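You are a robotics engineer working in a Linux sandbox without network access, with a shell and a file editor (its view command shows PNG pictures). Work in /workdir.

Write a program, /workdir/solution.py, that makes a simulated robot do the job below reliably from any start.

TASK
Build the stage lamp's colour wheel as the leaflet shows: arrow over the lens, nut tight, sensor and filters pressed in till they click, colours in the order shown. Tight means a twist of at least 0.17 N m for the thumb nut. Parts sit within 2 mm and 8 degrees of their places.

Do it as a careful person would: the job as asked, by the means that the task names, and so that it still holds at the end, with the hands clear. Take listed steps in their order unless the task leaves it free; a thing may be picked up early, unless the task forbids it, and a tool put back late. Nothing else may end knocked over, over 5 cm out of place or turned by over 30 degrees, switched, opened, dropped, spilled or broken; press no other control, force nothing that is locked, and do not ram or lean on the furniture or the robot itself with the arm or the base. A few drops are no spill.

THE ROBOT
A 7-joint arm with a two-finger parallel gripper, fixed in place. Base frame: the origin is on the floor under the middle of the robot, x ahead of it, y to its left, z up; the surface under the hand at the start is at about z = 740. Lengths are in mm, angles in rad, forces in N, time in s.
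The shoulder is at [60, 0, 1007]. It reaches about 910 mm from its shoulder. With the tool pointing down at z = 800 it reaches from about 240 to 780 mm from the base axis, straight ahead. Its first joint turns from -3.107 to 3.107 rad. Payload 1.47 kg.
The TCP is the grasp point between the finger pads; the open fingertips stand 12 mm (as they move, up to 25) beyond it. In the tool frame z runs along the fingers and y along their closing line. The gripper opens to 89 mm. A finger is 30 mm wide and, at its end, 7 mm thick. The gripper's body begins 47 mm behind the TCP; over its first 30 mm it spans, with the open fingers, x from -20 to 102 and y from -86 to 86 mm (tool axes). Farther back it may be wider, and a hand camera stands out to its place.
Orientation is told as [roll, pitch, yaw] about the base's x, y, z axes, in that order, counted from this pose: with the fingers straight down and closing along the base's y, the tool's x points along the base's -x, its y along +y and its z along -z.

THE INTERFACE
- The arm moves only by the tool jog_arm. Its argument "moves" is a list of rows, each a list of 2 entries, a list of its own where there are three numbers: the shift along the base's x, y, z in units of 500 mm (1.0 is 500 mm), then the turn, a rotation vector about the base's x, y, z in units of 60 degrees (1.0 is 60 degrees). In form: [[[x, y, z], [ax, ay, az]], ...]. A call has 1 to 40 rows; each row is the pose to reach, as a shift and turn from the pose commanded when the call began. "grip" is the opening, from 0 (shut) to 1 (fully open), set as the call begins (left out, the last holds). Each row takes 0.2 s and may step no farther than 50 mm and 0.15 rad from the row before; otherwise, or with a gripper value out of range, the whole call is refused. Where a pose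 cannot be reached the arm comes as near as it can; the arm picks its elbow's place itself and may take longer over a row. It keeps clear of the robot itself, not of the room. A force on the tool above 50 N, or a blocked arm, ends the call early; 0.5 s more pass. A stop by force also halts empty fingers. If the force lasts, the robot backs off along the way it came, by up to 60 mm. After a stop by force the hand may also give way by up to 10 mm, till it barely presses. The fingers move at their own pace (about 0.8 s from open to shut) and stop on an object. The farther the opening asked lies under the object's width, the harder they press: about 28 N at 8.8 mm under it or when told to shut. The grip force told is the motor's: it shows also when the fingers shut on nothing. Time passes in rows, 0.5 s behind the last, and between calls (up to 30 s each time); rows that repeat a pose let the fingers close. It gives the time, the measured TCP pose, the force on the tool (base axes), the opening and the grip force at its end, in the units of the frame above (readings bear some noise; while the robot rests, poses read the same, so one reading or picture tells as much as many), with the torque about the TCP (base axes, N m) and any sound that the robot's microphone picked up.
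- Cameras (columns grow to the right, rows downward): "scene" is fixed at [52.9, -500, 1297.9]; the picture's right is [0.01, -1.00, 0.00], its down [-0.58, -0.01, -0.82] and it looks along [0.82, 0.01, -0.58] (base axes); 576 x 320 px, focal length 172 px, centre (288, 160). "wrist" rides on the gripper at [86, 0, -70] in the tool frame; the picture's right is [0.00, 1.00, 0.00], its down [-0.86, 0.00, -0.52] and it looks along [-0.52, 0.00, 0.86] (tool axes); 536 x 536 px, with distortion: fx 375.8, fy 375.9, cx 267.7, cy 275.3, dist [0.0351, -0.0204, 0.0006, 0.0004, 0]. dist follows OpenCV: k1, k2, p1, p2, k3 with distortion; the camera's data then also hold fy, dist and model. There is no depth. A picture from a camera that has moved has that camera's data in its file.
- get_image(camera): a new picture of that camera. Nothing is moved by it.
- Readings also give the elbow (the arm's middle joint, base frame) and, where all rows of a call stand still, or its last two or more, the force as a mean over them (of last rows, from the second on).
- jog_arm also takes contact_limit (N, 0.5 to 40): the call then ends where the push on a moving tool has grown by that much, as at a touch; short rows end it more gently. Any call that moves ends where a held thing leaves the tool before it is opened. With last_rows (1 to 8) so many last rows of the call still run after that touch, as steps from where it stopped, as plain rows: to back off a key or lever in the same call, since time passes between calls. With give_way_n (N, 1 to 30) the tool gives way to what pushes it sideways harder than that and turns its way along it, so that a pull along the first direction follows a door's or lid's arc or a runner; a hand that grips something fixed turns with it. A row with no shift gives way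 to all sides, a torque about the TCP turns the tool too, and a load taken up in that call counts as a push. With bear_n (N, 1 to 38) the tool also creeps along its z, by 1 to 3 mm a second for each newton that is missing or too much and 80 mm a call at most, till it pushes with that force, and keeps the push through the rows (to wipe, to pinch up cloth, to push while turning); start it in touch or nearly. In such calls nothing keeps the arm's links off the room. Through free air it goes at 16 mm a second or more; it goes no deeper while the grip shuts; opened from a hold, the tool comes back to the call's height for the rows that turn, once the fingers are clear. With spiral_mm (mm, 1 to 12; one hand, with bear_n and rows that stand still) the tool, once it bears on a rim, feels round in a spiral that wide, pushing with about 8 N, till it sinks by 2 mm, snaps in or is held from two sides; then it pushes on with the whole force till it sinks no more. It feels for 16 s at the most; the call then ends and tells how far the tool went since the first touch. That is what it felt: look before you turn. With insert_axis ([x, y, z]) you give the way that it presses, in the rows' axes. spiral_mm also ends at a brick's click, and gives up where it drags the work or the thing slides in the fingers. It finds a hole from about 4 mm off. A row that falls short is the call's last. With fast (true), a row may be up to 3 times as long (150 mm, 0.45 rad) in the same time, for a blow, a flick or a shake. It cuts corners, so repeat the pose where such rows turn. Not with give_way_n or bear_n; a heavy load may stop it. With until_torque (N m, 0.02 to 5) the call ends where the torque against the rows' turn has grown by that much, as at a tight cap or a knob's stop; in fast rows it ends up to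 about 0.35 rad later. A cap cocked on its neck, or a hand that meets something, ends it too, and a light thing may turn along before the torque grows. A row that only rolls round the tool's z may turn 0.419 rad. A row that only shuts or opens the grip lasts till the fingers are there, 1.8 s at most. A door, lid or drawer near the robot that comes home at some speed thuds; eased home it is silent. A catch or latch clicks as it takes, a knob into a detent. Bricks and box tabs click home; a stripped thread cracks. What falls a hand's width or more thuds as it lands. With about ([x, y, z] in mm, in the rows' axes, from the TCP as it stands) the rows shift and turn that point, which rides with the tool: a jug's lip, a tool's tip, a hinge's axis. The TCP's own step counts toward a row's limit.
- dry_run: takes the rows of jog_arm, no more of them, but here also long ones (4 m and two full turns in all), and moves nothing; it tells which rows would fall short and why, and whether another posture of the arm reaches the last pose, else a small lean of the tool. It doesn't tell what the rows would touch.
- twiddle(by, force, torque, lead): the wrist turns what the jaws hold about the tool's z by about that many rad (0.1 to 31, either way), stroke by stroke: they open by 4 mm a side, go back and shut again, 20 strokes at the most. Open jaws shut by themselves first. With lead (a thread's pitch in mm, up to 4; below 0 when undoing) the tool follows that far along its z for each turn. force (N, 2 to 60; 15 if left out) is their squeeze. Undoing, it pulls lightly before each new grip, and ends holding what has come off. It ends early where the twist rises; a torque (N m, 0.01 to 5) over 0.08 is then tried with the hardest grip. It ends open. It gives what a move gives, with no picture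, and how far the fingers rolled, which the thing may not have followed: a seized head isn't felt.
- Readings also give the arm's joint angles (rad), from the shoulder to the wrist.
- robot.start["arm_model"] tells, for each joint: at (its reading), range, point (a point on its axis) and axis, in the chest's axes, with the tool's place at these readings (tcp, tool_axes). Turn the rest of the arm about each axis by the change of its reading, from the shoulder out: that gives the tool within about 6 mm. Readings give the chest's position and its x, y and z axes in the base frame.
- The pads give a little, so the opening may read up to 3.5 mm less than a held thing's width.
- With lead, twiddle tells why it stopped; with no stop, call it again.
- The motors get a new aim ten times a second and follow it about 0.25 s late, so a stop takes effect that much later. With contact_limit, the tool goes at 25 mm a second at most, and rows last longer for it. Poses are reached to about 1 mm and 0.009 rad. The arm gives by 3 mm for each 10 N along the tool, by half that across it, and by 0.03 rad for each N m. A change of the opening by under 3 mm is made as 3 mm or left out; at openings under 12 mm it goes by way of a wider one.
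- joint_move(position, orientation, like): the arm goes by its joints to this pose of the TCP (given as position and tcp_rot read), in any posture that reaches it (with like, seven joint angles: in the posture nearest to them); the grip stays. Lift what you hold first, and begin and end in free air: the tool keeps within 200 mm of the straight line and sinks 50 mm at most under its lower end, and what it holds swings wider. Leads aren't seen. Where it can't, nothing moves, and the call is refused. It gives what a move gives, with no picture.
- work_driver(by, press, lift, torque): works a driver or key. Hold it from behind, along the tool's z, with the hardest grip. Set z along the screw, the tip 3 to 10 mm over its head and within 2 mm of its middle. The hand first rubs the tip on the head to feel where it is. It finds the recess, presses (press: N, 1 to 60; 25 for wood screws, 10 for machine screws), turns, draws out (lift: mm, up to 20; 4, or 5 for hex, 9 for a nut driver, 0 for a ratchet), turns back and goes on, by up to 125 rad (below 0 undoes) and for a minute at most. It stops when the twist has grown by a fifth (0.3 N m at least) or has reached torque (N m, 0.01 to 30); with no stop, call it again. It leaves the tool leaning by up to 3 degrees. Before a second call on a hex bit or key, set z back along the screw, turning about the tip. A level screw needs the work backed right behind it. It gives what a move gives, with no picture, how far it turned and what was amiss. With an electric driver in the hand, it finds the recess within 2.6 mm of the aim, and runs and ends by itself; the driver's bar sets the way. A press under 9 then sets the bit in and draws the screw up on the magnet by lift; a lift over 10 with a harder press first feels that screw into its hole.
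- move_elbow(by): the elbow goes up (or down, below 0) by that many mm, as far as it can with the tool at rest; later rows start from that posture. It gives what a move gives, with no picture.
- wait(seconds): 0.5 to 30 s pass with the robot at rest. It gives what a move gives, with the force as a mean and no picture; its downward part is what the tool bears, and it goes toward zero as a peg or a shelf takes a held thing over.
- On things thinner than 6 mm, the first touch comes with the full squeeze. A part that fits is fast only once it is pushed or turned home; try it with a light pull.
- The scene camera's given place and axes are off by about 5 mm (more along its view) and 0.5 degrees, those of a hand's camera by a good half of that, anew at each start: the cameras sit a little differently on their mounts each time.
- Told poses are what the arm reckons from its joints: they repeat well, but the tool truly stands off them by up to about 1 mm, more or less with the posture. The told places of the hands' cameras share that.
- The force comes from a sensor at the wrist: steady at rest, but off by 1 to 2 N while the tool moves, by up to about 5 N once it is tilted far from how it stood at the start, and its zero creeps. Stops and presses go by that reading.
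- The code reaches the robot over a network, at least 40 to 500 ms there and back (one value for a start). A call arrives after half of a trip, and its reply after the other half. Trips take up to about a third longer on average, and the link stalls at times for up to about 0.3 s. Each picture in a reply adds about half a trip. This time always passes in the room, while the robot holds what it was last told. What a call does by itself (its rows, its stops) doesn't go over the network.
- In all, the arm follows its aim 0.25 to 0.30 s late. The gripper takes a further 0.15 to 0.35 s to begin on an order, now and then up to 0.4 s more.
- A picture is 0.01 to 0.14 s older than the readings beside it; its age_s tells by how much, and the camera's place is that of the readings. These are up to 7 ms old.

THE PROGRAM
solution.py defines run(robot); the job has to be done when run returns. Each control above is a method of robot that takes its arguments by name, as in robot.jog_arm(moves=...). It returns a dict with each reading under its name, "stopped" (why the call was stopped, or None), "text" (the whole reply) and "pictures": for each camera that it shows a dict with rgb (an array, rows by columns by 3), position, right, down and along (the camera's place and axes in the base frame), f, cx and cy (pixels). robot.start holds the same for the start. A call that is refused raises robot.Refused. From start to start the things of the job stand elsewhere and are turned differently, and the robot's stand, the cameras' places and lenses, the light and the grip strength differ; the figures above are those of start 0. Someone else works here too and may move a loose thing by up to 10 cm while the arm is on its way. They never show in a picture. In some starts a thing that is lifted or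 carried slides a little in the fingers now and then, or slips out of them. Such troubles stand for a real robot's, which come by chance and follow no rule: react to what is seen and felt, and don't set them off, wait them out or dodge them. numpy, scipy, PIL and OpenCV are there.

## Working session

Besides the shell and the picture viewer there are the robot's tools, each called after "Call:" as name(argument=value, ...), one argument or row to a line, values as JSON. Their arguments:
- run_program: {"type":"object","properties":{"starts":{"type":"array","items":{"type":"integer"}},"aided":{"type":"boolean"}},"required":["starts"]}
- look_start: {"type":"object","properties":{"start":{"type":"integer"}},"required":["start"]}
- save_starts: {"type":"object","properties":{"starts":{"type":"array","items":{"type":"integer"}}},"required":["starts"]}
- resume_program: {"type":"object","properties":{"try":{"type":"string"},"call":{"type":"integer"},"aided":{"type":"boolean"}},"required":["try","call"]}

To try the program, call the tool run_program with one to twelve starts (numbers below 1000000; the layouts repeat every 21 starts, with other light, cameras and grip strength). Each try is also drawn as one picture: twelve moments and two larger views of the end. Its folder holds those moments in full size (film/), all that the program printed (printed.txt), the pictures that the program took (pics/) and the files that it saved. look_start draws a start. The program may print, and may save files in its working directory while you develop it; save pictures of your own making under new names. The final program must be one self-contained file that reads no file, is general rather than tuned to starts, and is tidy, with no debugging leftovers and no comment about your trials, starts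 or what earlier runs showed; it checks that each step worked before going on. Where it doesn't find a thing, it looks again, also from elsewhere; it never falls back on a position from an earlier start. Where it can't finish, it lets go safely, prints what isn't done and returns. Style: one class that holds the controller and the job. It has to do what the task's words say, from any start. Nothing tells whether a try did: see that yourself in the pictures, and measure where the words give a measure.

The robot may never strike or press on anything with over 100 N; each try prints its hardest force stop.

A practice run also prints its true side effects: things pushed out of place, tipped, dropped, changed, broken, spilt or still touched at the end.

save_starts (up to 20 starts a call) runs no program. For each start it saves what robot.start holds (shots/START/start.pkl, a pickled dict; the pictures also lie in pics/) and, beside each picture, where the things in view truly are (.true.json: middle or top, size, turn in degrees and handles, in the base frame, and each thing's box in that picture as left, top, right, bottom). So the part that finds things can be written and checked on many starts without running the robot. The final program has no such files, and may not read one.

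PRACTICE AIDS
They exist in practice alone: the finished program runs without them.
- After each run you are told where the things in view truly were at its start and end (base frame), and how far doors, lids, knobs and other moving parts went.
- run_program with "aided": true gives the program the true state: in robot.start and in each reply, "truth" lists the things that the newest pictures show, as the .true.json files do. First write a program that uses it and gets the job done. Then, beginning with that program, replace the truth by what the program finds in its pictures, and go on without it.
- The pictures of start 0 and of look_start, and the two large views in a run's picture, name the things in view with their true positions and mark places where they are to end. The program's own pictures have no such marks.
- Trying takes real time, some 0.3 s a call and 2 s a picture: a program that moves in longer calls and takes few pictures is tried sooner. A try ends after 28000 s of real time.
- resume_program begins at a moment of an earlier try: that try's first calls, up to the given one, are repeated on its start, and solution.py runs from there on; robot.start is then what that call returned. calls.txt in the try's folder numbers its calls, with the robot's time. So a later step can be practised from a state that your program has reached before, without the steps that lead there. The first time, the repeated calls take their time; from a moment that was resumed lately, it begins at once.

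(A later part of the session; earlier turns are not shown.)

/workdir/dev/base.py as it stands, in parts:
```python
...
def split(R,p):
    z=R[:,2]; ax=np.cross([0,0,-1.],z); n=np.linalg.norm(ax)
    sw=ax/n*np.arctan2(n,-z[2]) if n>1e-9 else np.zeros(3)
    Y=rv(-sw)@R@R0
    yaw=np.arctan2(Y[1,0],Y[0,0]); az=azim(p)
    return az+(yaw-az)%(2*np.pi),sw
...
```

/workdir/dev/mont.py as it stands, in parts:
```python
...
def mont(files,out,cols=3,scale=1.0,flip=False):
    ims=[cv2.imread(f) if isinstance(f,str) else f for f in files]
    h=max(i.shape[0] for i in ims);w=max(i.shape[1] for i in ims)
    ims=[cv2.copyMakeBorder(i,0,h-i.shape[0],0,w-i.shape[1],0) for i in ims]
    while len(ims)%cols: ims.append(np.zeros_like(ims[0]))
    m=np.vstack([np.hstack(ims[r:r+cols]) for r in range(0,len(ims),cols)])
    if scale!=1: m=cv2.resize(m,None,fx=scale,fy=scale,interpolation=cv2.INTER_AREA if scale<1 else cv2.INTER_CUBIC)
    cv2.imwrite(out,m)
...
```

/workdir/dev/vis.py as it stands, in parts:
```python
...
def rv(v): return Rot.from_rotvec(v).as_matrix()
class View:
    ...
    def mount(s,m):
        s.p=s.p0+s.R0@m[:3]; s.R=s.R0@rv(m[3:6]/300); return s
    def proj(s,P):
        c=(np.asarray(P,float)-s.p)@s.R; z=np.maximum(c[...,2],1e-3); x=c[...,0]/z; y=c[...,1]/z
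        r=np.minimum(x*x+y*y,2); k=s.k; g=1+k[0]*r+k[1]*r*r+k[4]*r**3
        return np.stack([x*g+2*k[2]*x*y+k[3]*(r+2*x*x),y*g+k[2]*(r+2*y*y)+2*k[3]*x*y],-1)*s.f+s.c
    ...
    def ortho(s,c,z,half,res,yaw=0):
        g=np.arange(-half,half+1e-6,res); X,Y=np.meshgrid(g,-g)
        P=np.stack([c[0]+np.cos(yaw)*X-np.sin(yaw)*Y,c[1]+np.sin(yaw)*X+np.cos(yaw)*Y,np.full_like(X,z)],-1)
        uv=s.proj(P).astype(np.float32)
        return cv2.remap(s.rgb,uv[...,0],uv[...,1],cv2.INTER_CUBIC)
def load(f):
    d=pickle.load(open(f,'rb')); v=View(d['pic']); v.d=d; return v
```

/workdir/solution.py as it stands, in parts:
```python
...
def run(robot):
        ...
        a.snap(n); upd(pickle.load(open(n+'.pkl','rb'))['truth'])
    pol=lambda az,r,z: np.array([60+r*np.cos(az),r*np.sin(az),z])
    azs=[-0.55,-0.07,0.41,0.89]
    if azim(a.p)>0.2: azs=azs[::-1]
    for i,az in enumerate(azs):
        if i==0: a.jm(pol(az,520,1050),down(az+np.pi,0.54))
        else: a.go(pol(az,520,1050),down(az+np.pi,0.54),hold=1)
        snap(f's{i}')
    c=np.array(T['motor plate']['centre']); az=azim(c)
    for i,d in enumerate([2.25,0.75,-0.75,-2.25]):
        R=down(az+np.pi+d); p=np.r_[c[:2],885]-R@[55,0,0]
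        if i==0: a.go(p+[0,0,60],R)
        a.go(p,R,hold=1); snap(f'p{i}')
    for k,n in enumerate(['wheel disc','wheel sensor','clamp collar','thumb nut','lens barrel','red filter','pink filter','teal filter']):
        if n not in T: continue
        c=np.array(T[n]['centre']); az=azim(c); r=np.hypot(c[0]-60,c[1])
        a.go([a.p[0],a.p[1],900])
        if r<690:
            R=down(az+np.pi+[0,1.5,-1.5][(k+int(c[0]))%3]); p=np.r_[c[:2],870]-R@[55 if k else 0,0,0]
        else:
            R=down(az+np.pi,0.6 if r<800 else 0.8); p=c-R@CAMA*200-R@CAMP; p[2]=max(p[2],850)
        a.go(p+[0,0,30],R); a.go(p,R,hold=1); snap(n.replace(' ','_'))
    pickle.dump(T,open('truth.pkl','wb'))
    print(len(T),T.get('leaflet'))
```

View /workdir/tmp/a.png

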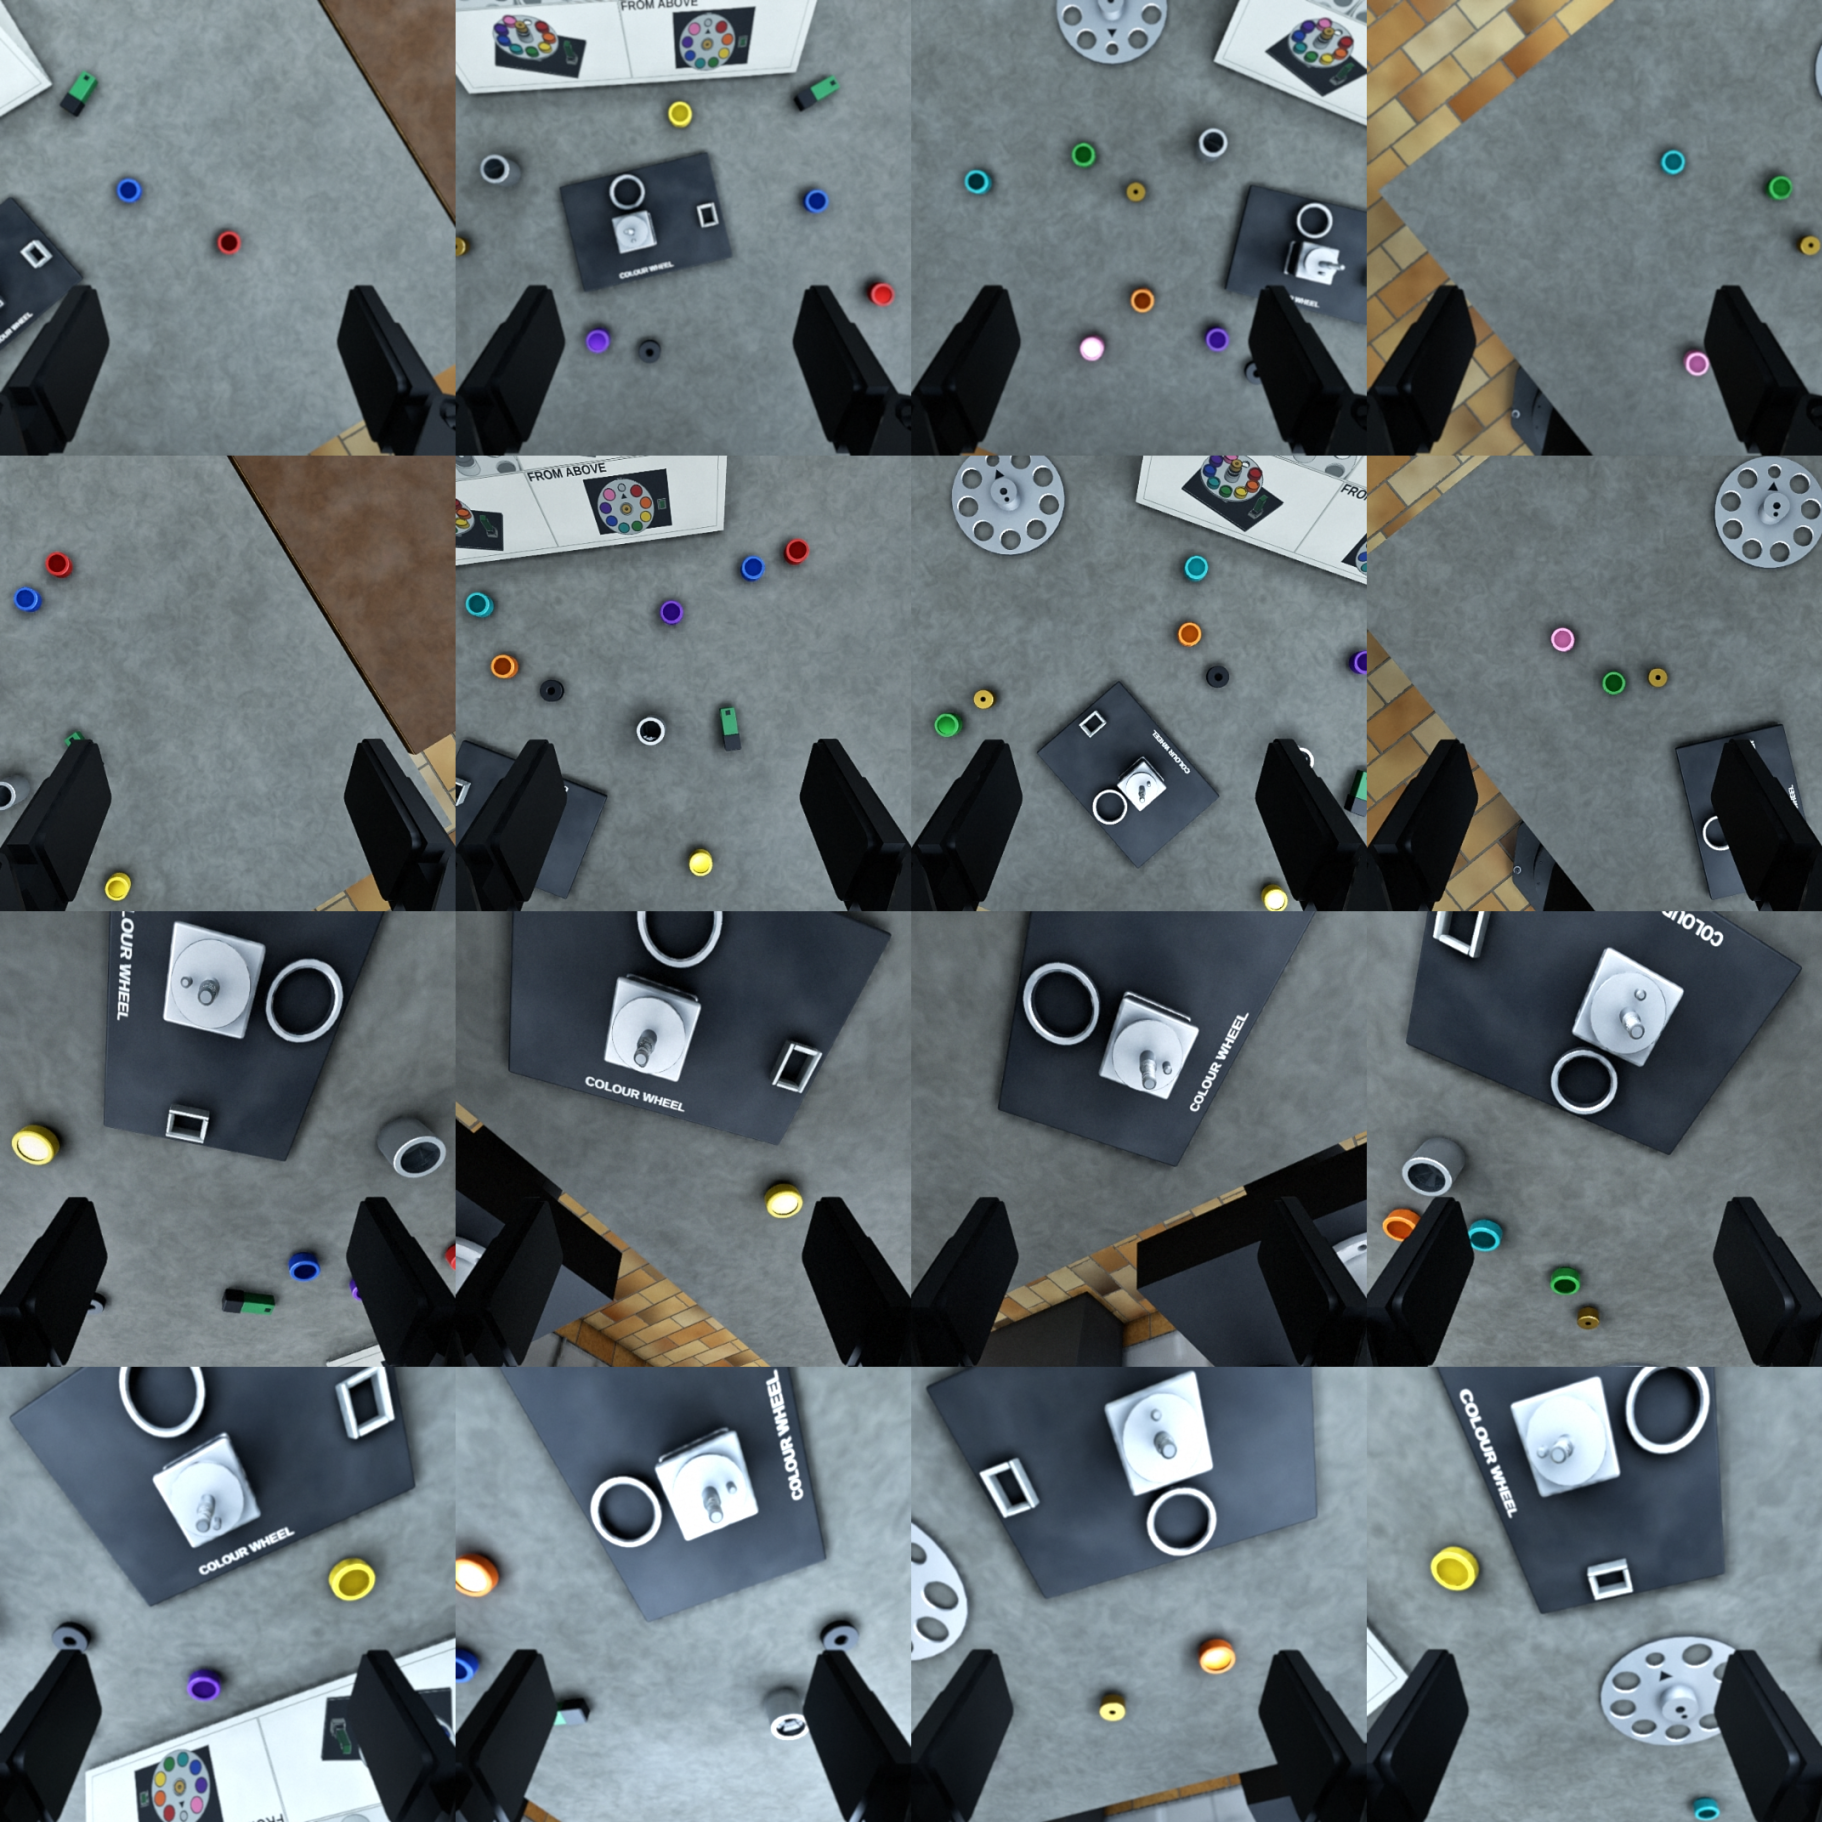

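```bash
cd /workdir; cat >> dev/vis.py <<'EOF'

from scipy.optimize import least_squares
def circle(r,z,cx=0,cy=0,pol=0,step=2.0):
    n=max(12,int(2*np.pi*r/step)); a=np.arange(n)*2*np.pi/n; c,s=np.cos(a),np.sin(a)
    return np.c_[cx+r*c,cy+r*s,np.full(n,z),c,s,np.zeros(n),np.full(n,pol)]
def rect(x0,x1,y0,y1,z,pol=0,step=2.0,inset=3):
    out=[]
    for a,b,n in [((x1,y0),(x1,y1),(1,0)),((x1,y1),(x0,y1),(0,1)),((x0,y1),(x0,y0),(-1,0)),((x0,y0),(x1,y0),(0,-1))]:
        a=np.array(a,float);b=np.array(b,float);L=np.linalg.norm(b-a)
        t=np.linspace(inset/L,1-inset/L,max(2,int(L/step)))[:,None]
        out.append(np.c_[a+t*(b-a),np.tile([z,*n,0,pol],(len(t),1))])
    return np.vstack(out)
def place(M,x):
    R=rv([0,0,x[3]]); return M[:,:3]@R.T+x[:3], M[:,3:6]@R.T
def tip(g): return -23.9+np.sqrt(49**2-(g/2-11)**2)
def fingers(v,gap=88.8,m=1.5):
    mask=np.zeros(v.rgb.shape[:2],np.uint8); t=tip(gap)
    for sg in(-1,1):
        P=np.array([[x,sg*(gap/2+y),t+z] for x in(-15-m,15+m) for y,z in[(-m,m),(7+m,m),(-m,-65),(12+m,-14),(16+m,-40),(45,-65)]])
        cv2.fillConvexPoly(mask,cv2.convexHull(v.proj(P@v.d['R'].T+v.d['pos']).astype(np.int32)),1)
    return mask
def edges(v,P,N,pol,reach):
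    if not hasattr(v,'img'):
        v.img=cv2.GaussianBlur(v.rgb.astype(np.float32),(0,0),0.7); v.mask=fingers(v,m=4)
    uv=v.proj(P); t=v.proj(P+0.1*np.cross([0,0,1],N))-uv; n=np.c_[t[:,1],-t[:,0]]; n/=np.linalg.norm(n,axis=1,keepdims=True)
    n*=np.sign(((v.proj(P+0.1*N)-uv)*n).sum(1))[:,None]
    s=np.arange(-reach-1,reach+1.01,0.5); g=(uv[:,None]+s[None,:,None]*n[:,None]).astype(np.float32)
    prof=cv2.remap(v.img,g[...,0],g[...,1],cv2.INTER_CUBIC,borderMode=cv2.BORDER_REPLICATE)
    d=prof[:,2:]-prof[:,:-2]; s=s[1:-1]
    st=np.where(pol[:,None]==0,np.sqrt((d**2).mean(2)),d.mean(2)*pol[:,None])
    pk=(st[:,1:-1]>=st[:,2:])&(st[:,1:-1]>st[:,:-2])
    sc=np.where(pk,st[:,1:-1]*np.exp(-0.5*(s[1:-1]/reach)**2),0); k=sc.argmax(1)+1; i=np.arange(len(k))
    a,b,c=st[i,k-1],st[i,k],st[i,k+1]; off=s[k]+0.25*(a-c)/np.minimum(a-2*b+c,-1e-6)
    ui=np.clip(uv.round().astype(int),0,535)
    ok=(sc.max(1)>3)&(uv.min(1)>reach+2)&(uv.max(1)<533-reach)&(v.mask[ui[:,1],ui[:,0]]==0)
    return uv+off[:,None]*n,n,ok
def hidden(v,P,x,solids):
    h=np.zeros(len(P),bool)
    for S in solids:
        W=place(S,x)[0]; m=np.zeros((536,536),np.uint8); cv2.fillConvexPoly(m,cv2.convexHull(v.proj(W).astype(np.int32)),1)
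        ui=np.clip(v.proj(P).round().astype(int),0,535); h|=(m[ui[:,1],ui[:,0]]>0)&(P[:,2]<W[:,2].max()-1)
    return h
def draw(v,P,ok=None,k=2):
    im=cv2.resize(v.rgb[...,::-1],None,fx=k,fy=k,interpolation=cv2.INTER_CUBIC)
    for i,u in enumerate(v.proj(P)): cv2.circle(im,tuple(((u+0.5)*k-0.5).round().astype(int).tolist()),1,(0,255,0) if ok is None or ok[i] else (0,0,255),-1)
    return im
EOF
cat > dev/t1.py <<'EOF'
import sys; sys.path.insert(0,'/workdir/dev')
from vis import *; from mont import mont
names='ringY ringZ ringO ringI sockX sockZ sockW sockL motZ motW flZ flR tipZ tipR'.split()
g0=np.array([52,15,21.5,17.5,92,17,11,14,45,21,51,18,92,2.3])
def model(g):
    ringY,ringZ,ringO,ringI,sockX,sockZ,sockW,sockL,motZ,motW,flZ,flR,tipZ,tipR=g
    def c(r,r0,z,cx=0,cy=0,pol=0,step=2):
        M=circle(r0,z,cx,cy,pol,step); M[:,:2]+=M[:,3:5]*(r-r0); return M
    def q(cx,w,l,w0,l0,z,pol):
        M=rect(-w0,w0,-l0,l0,z,pol); M[:,0]+=cx+M[:,3]*(w-w0); M[:,1]+=M[:,4]*(l-l0); return M
    return [c(ringO,21.5,ringZ,0,ringY,-1),c(ringI,17.5,ringZ,0,ringY,1),q(sockX,sockW,sockL,11,14,sockZ,-1),q(0,motW,motW,21,21,motZ,-1),c(flR,18,flZ),c(tipR,2.3,tipZ)]
motor=np.vstack([rect(-22,22,-22,22,5,inset=0),rect(-22,22,-22,22,45,inset=0)])
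out=[]
for s in range(1,7):
    d=f'/workdir/runs/007_start{s}/'; T=pickle.load(open(d+'truth.pkl','rb'))['motor plate']
    V=[load(d+f'p{i}.pkl') for i in range(4)]
    yaw=np.radians(T['yaw']); c=np.array(T['centre'][:2])+rv([0,0,yaw])[:2,:2]@[-12.5,-10]
    x=np.r_[c,740,yaw]; m=np.zeros(6); g=g0.copy()
    for it,reach in enumerate([12,8,5,3,3,2,2]):
        M=np.vstack(model(g)); obs=[]
        for v in V:
            v.mount(m); P,N=place(M,x); e,n,ok=edges(v,P,N,M[:,6],reach); ok&=~hidden(v,P,x,[motor])
            if it<3: ok[-len(model(g)[-1])-len(model(g)[-2]):]=False
            obs.append((e,n,ok))
        def res(a):
            gg=a[9:] if it>2 else g
            P,_=place(np.vstack(model(gg)),np.r_[a[:2],740,a[2]/100]); r=[a[3:6]/10,a[6:9]/5,(a[9:]-g0)/20]
            for v,(e,n,ok) in zip(V,obs): r.append(((v.mount(a[3:9]).proj(P[ok])-e[ok])*n[ok]).sum(1))
            return np.concatenate(r)
        a=least_squares(res,np.r_[x[:2],x[3]*100,m,g],loss='cauchy',f_scale=reach/4).x
        x=np.r_[a[:2],740,a[2]/100]; m=a[3:9]; g=a[9:]
    r=res(a); print(s,'mount',m,'med',np.median(np.abs(r)).round(2),'ctr',rv([0,0,-x[3]])[:2,:2]@(np.array(T['centre'][:2])-x[:2]),round(np.degrees(x[3]),1),T['yaw']); print('   ',g)
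    if s in(3,6):
        for v,o in list(zip(V,obs))[:2]: out.append(draw(v,place(np.vstack(model(g)),x)[0],o[2])[:620,100:1000])
print(names); mont(out,'/workdir/tmp/a.png',2)
EOF
time python3 dev/t1.py
```

```text
1 mount [ 1.44 -5.12  7.88 -2.9   1.27 -1.62] med 0.25 ctr [13.03  9.37] -80.2 -80.0
    [47.38 18.35 19.8  15.79 84.18 20.96  9.69 12.41 45.   21.   51.55 16.21 86.84  2.12]
2 mount [ -5.11 -15.7   43.35  -0.94  21.52 -34.05] med 0.22 ctr [10.37  7.86] -88.0 -96.0
    [42.32 14.32 17.56 14.22 75.21 16.55  8.48 10.94 45.   21.   48.49 17.15 75.86  1.86]
3 mount [ 0.31 -0.3   2.37 -0.75  1.02 -0.82] med 0.2 ctr [14.37 10.86] -53.3 -53.0
    [52.75 10.25 21.82 17.64 93.14 13.45 10.54 13.58 45.   21.   47.14 17.95 86.62  2.32]
4 mount [ -7.96   4.12  -6.5   -0.88  36.88 -57.92] med 0.21 ctr [14.43 10.85] 77.4 64.0
    [53.95 13.43 22.12 18.02 95.19 15.57 10.75 13.9  41.43 21.64 51.32 18.26 90.95  2.23]
5 mount [  4.45  -2.29   1.24  -1.51 -25.05  42.43] med 0.18 ctr [12.77 10.08] -104.6 -95.0
    [50.32 17.06 20.85 16.84 89.34 19.63 10.14 13.07 45.03 20.13 53.47 17.01 91.87  2.36]
6 mount [ -31.25    0.88   11.77    0.21  143.45 -236.53] med 0.22 ctr [23.47 12.61] 136.9 84.0
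    [  81.96 -104.66   33.97   27.16  143.71 -101.61   16.67   21.52  -59.83   32.59  -47.47   27.41   86.61    2.  ]
['ringY', 'ringZ', 'ringO', 'ringI', 'sockX', 'sockZ', 'sockW', 'sockL', 'motZ', 'motW', 'flZ', 'flR', 'tipZ', 'tipR']
real	0m16.028s
user	0m30.624s
sys	0m0.196s
```

View /workdir/tmp/a.png

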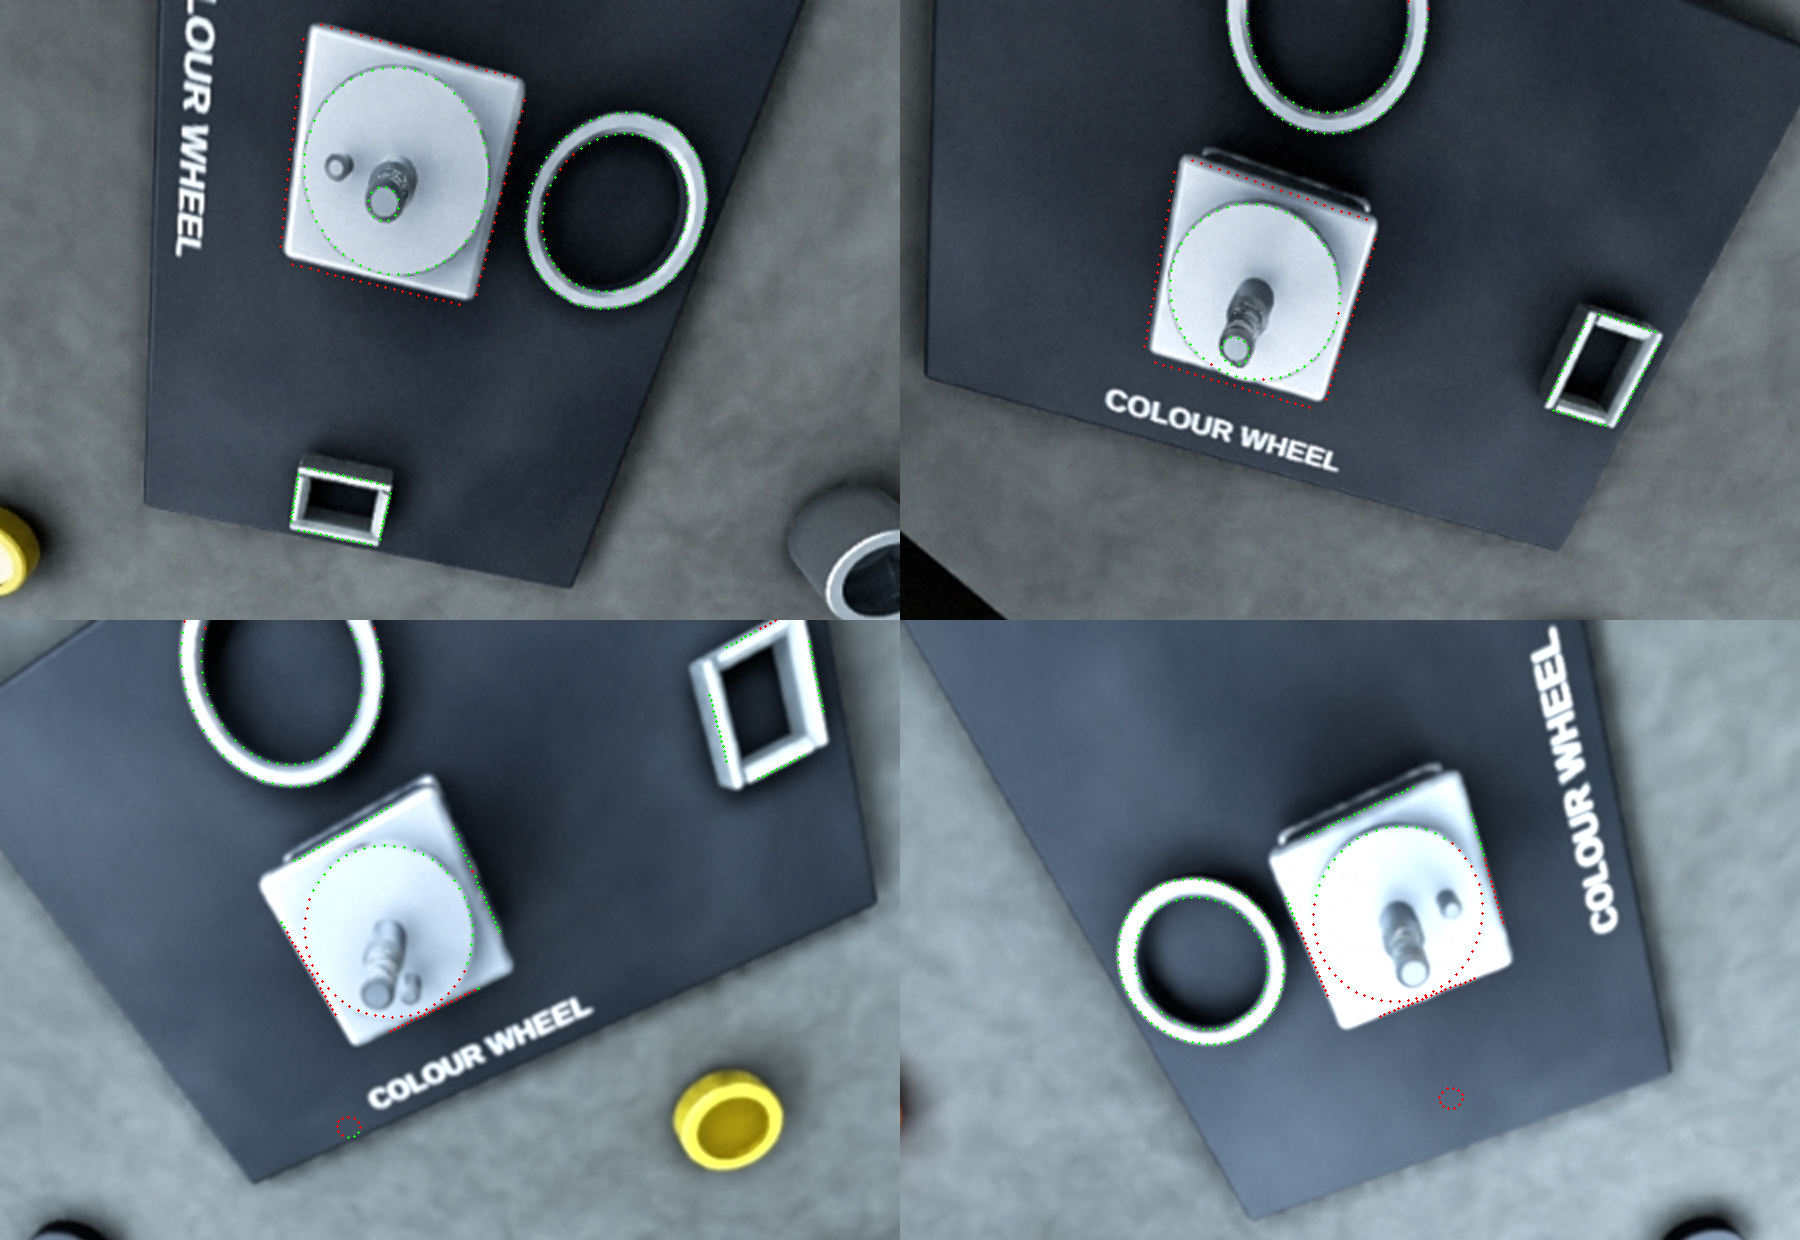

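```bash
cd /workdir; cat >> dev/vis.py <<'EOF'
def solve(res,prior,a,scale,iters=4):
    a=np.array(a,float)
    for _ in range(iters):
        r=res(a); p=prior(a); w=1/np.sqrt(1+(r/scale)**2)
        J=np.array([np.r_[(res(a+d)-r)*w,prior(a+d)-p]/1e-3 for d in np.eye(len(a))*1e-3]).T
        a-=np.linalg.lstsq(J,np.r_[r*w,p],rcond=None)[0]
    return a
EOF
cat > dev/t1.py <<'EOF'
import sys; sys.path.insert(0,'/workdir/dev')
from vis import *; from mont import mont
names='ringY ringZ ringO ringI sockX sockZ sockW sockL motZ motW flZ flR tipZ tipR'.split()
g0=np.array([52,14,21.5,17.5,92,17,10.5,13.5,43,21,50,18,92,2.3])
def model(g):
    ringY,ringZ,ringO,ringI,sockX,sockZ,sockW,sockL,motZ,motW,flZ,flR,tipZ,tipR=g
    def c(r,r0,z,cx=0,cy=0,pol=0,step=2):
        M=circle(r0,z,cx,cy,pol,step); M[:,:2]+=M[:,3:5]*(r-r0); return M
    def q(cx,w,l,w0,l0,z,pol):
        M=rect(-w0,w0,-l0,l0,z,pol); M[:,0]+=cx+M[:,3]*(w-w0); M[:,1]+=M[:,4]*(l-l0); return M
    return [c(ringO,21.5,ringZ,0,ringY,-1),c(ringI,17.5,ringZ,0,ringY,1),q(sockX,sockW,sockL,11,14,sockZ,-1),q(0,motW,motW,21,21,motZ,-1),c(flR,18,flZ),c(tipR,2.3,tipZ)]
motor=np.vstack([rect(-22,22,-22,22,5,inset=0),rect(-22,22,-22,22,42,inset=0)])
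out=[];mounts={}
for s in range(0,7):
    if s:
        d=f'/workdir/runs/007_start{s}/'; T=pickle.load(open(d+'truth.pkl','rb'))['motor plate']
        V=[load(d+f'{k}{i}.pkl') for k in 'ps' for i in range(4)]
    else:
        d='/workdir/runs/005_start0/'; T=dict(centre=[600,182],yaw=-179); V=[load(d+n+'.pkl') for n in 'motor0 motor1 motor2 motor3 motor4 motor5 sock'.split()]
    yaw=np.radians(T['yaw']); c=np.array(T['centre'][:2])+rv([0,0,yaw])[:2,:2]@[-13.5,-10]
    x=np.r_[c,740,yaw]; m=np.zeros(6); g=g0.copy()
    for it,reach in enumerate([12,8,5,3,3,2,2]):
        M=np.vstack(model(g)); obs=[]
        for v in V:
            v.mount(m); P,N=place(M,x); e,n,ok=edges(v,P,N,M[:,6],reach if v.p[2]<1100 else max(2,reach/2)); ok&=~hidden(v,P,x,[motor])
            if it<3 or v.p[2]>1100: ok[-len(model(g)[-1])-len(model(g)[-2]):]=False
            obs.append((e,n,ok))
        def res(a):
            gg=a[9:] if it>2 else g
            P,_=place(np.vstack(model(gg)),np.r_[a[:2],740,a[2]/100]); r=[]
            for v,(e,n,ok) in zip(V,obs): r.append(((v.mount(a[3:9]).proj(P[ok])-e[ok])*n[ok]).sum(1))
            return np.concatenate(r)
        a=solve(res,lambda a:np.r_[a[3:6]/2,a[6:9]/1,(a[9:]-g0)/3],np.r_[x[:2],x[3]*100,m,g],reach/4)
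        x=np.r_[a[:2],740,a[2]/100]; m=a[3:9]; g=a[9:]
    mounts[s]=m
    r=res(a); print(s,'mount',m,'med',np.median(np.abs(r)).round(2),'ctr',rv([0,0,-x[3]])[:2,:2]@(np.array(T['centre'][:2])-x[:2]),round(np.degrees(x[3]),1),T['yaw']); print('   ',g)
pickle.dump(mounts,open('/workdir/tmp/mounts.pkl','wb'))
print(names)
EOF
export OMP_NUM_THREADS=1; time python3 dev/t1.py
```

```text
0 mount [-0.42  0.35 -0.75  0.39 -1.14 -0.71] med 0.32 ctr [12.97 10.46] -178.7 -179
    [52.12 16.45 21.49 17.71 91.93 19.07 10.44 13.45 45.26 20.77 53.59 17.87 91.28  2.03]
1 mount [ 1.51  0.26 -4.7  -1.46  0.8  -0.32] med 0.27 ctr [14.16 10.17] -80.4 -80.0
    [51.7  14.71 21.65 17.24 91.79 17.47 10.63 13.61 43.39 20.85 51.93 17.56 90.71  2.25]
2 mount [-2.49 -1.19  9.73  0.27 -0.39  1.89] med 0.24 ctr [12.94  9.64] -96.1 -96.0
    [52.04 14.78 21.56 17.53 92.61 17.35 10.48 13.5  43.8  20.85 52.83 17.61 91.9   2.24]
3 mount [0.15 1.51 1.77 0.63 0.84 0.2 ] med 0.23 ctr [14.22 10.68] -53.5 -53.0
    [52.19 13.38 21.63 17.52 92.26 16.46 10.47 13.48 42.4  20.84 50.99 17.65 90.42  2.29]
4 mount [-0.54  1.62 -1.7  -0.77  1.46 -0.02] med 0.27 ctr [13.82 10.6 ] 64.4 64.0
    [52.16 14.69 21.43 17.51 92.24 16.56 10.42 13.54 42.94 20.75 51.8  17.63 90.54  2.28]
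5 mount [-1.04 -0.63 -3.69 -1.23  1.19 -0.9 ] med 0.22 ctr [13.06 10.36] -94.9 -95.0
    [51.89 15.76 21.54 17.44 91.95 18.98 10.47 13.49 45.11 20.73 53.86 17.51 93.31  2.42]
6 mount [ 1.06  4.02  3.73 -0.79  0.22 -0.14] med 0.34 ctr [15.26  8.73] 84.0 84.0
    [52.39 14.68 21.77 17.39 91.92 17.35 10.7  13.84 43.6  20.96 52.88 17.74 90.47  2.28]
['ringY', 'ringZ', 'ringO', 'ringI', 'sockX', 'sockZ', 'sockW', 'sockL', 'motZ', 'motW', 'flZ', 'flR', 'tipZ', 'tipR']
real	0m7.931s
user	0m7.756s
sys	0m0.100s
```

```bash
cd /workdir; cat > dev/t2.py <<'EOF'
import sys; sys.path.insert(0,'/workdir/dev')
from vis import *; from mont import mont
mounts=pickle.load(open('/workdir/tmp/mounts.pkl','rb')); out=[]
for s in (1,2,6):
    v=load(f'/workdir/runs/007_start{s}/s0.pkl').mount(mounts[s])
    P=[]
    for sg in(-1,1):
        for t in np.linspace(0,1,16):
            P+=[[-15+30*t,sg*44.4,12],[-15,sg*44.4,12-45*t],[15,sg*44.4,12-45*t],[15,sg*(44.4+7*t),12],[15,sg*51.4,12-45*t]]
    im=draw(v,np.array(P)@v.d['R'].T+v.d['pos'],k=2); im=(255*(im/255.)**0.6).astype(np.uint8)
    out.append(np.hstack([im[640:,:300],im[640:,772:]]))
row=[]
for s,n in [(3,'wheel_sensor'),(4,'clamp_collar'),(6,'thumb_nut'),(2,'lens_barrel'),(5,'red_filter'),(6,'pink_filter'),(3,'teal_filter'),(6,'clamp_collar'),(6,'wheel_sensor')]:
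    d=f'/workdir/runs/007_start{s}/'; v=load(d+n+'.pkl').mount(mounts[s]); T=pickle.load(open(d+'truth.pkl','rb'))[n.replace('_',' ')]
    row.append(cv2.resize(v.ortho(T['centre'],T['foot_top_z'][1],30,0.2,np.radians(T['yaw']))[:300,:300,::-1],(200,200)) if 0 else v.ortho(T['centre'],T['foot_top_z'][1],30,0.2,np.radians(T['yaw']))[:300,:300,::-1])
row+=[row[0]*0]*3
cv2.imwrite('/workdir/tmp/a.png',np.vstack([np.hstack(out),np.hstack(row[:6]),np.hstack(row[6:])]))
EOF
python3 dev/t2.py
```

```text
(no output)
```

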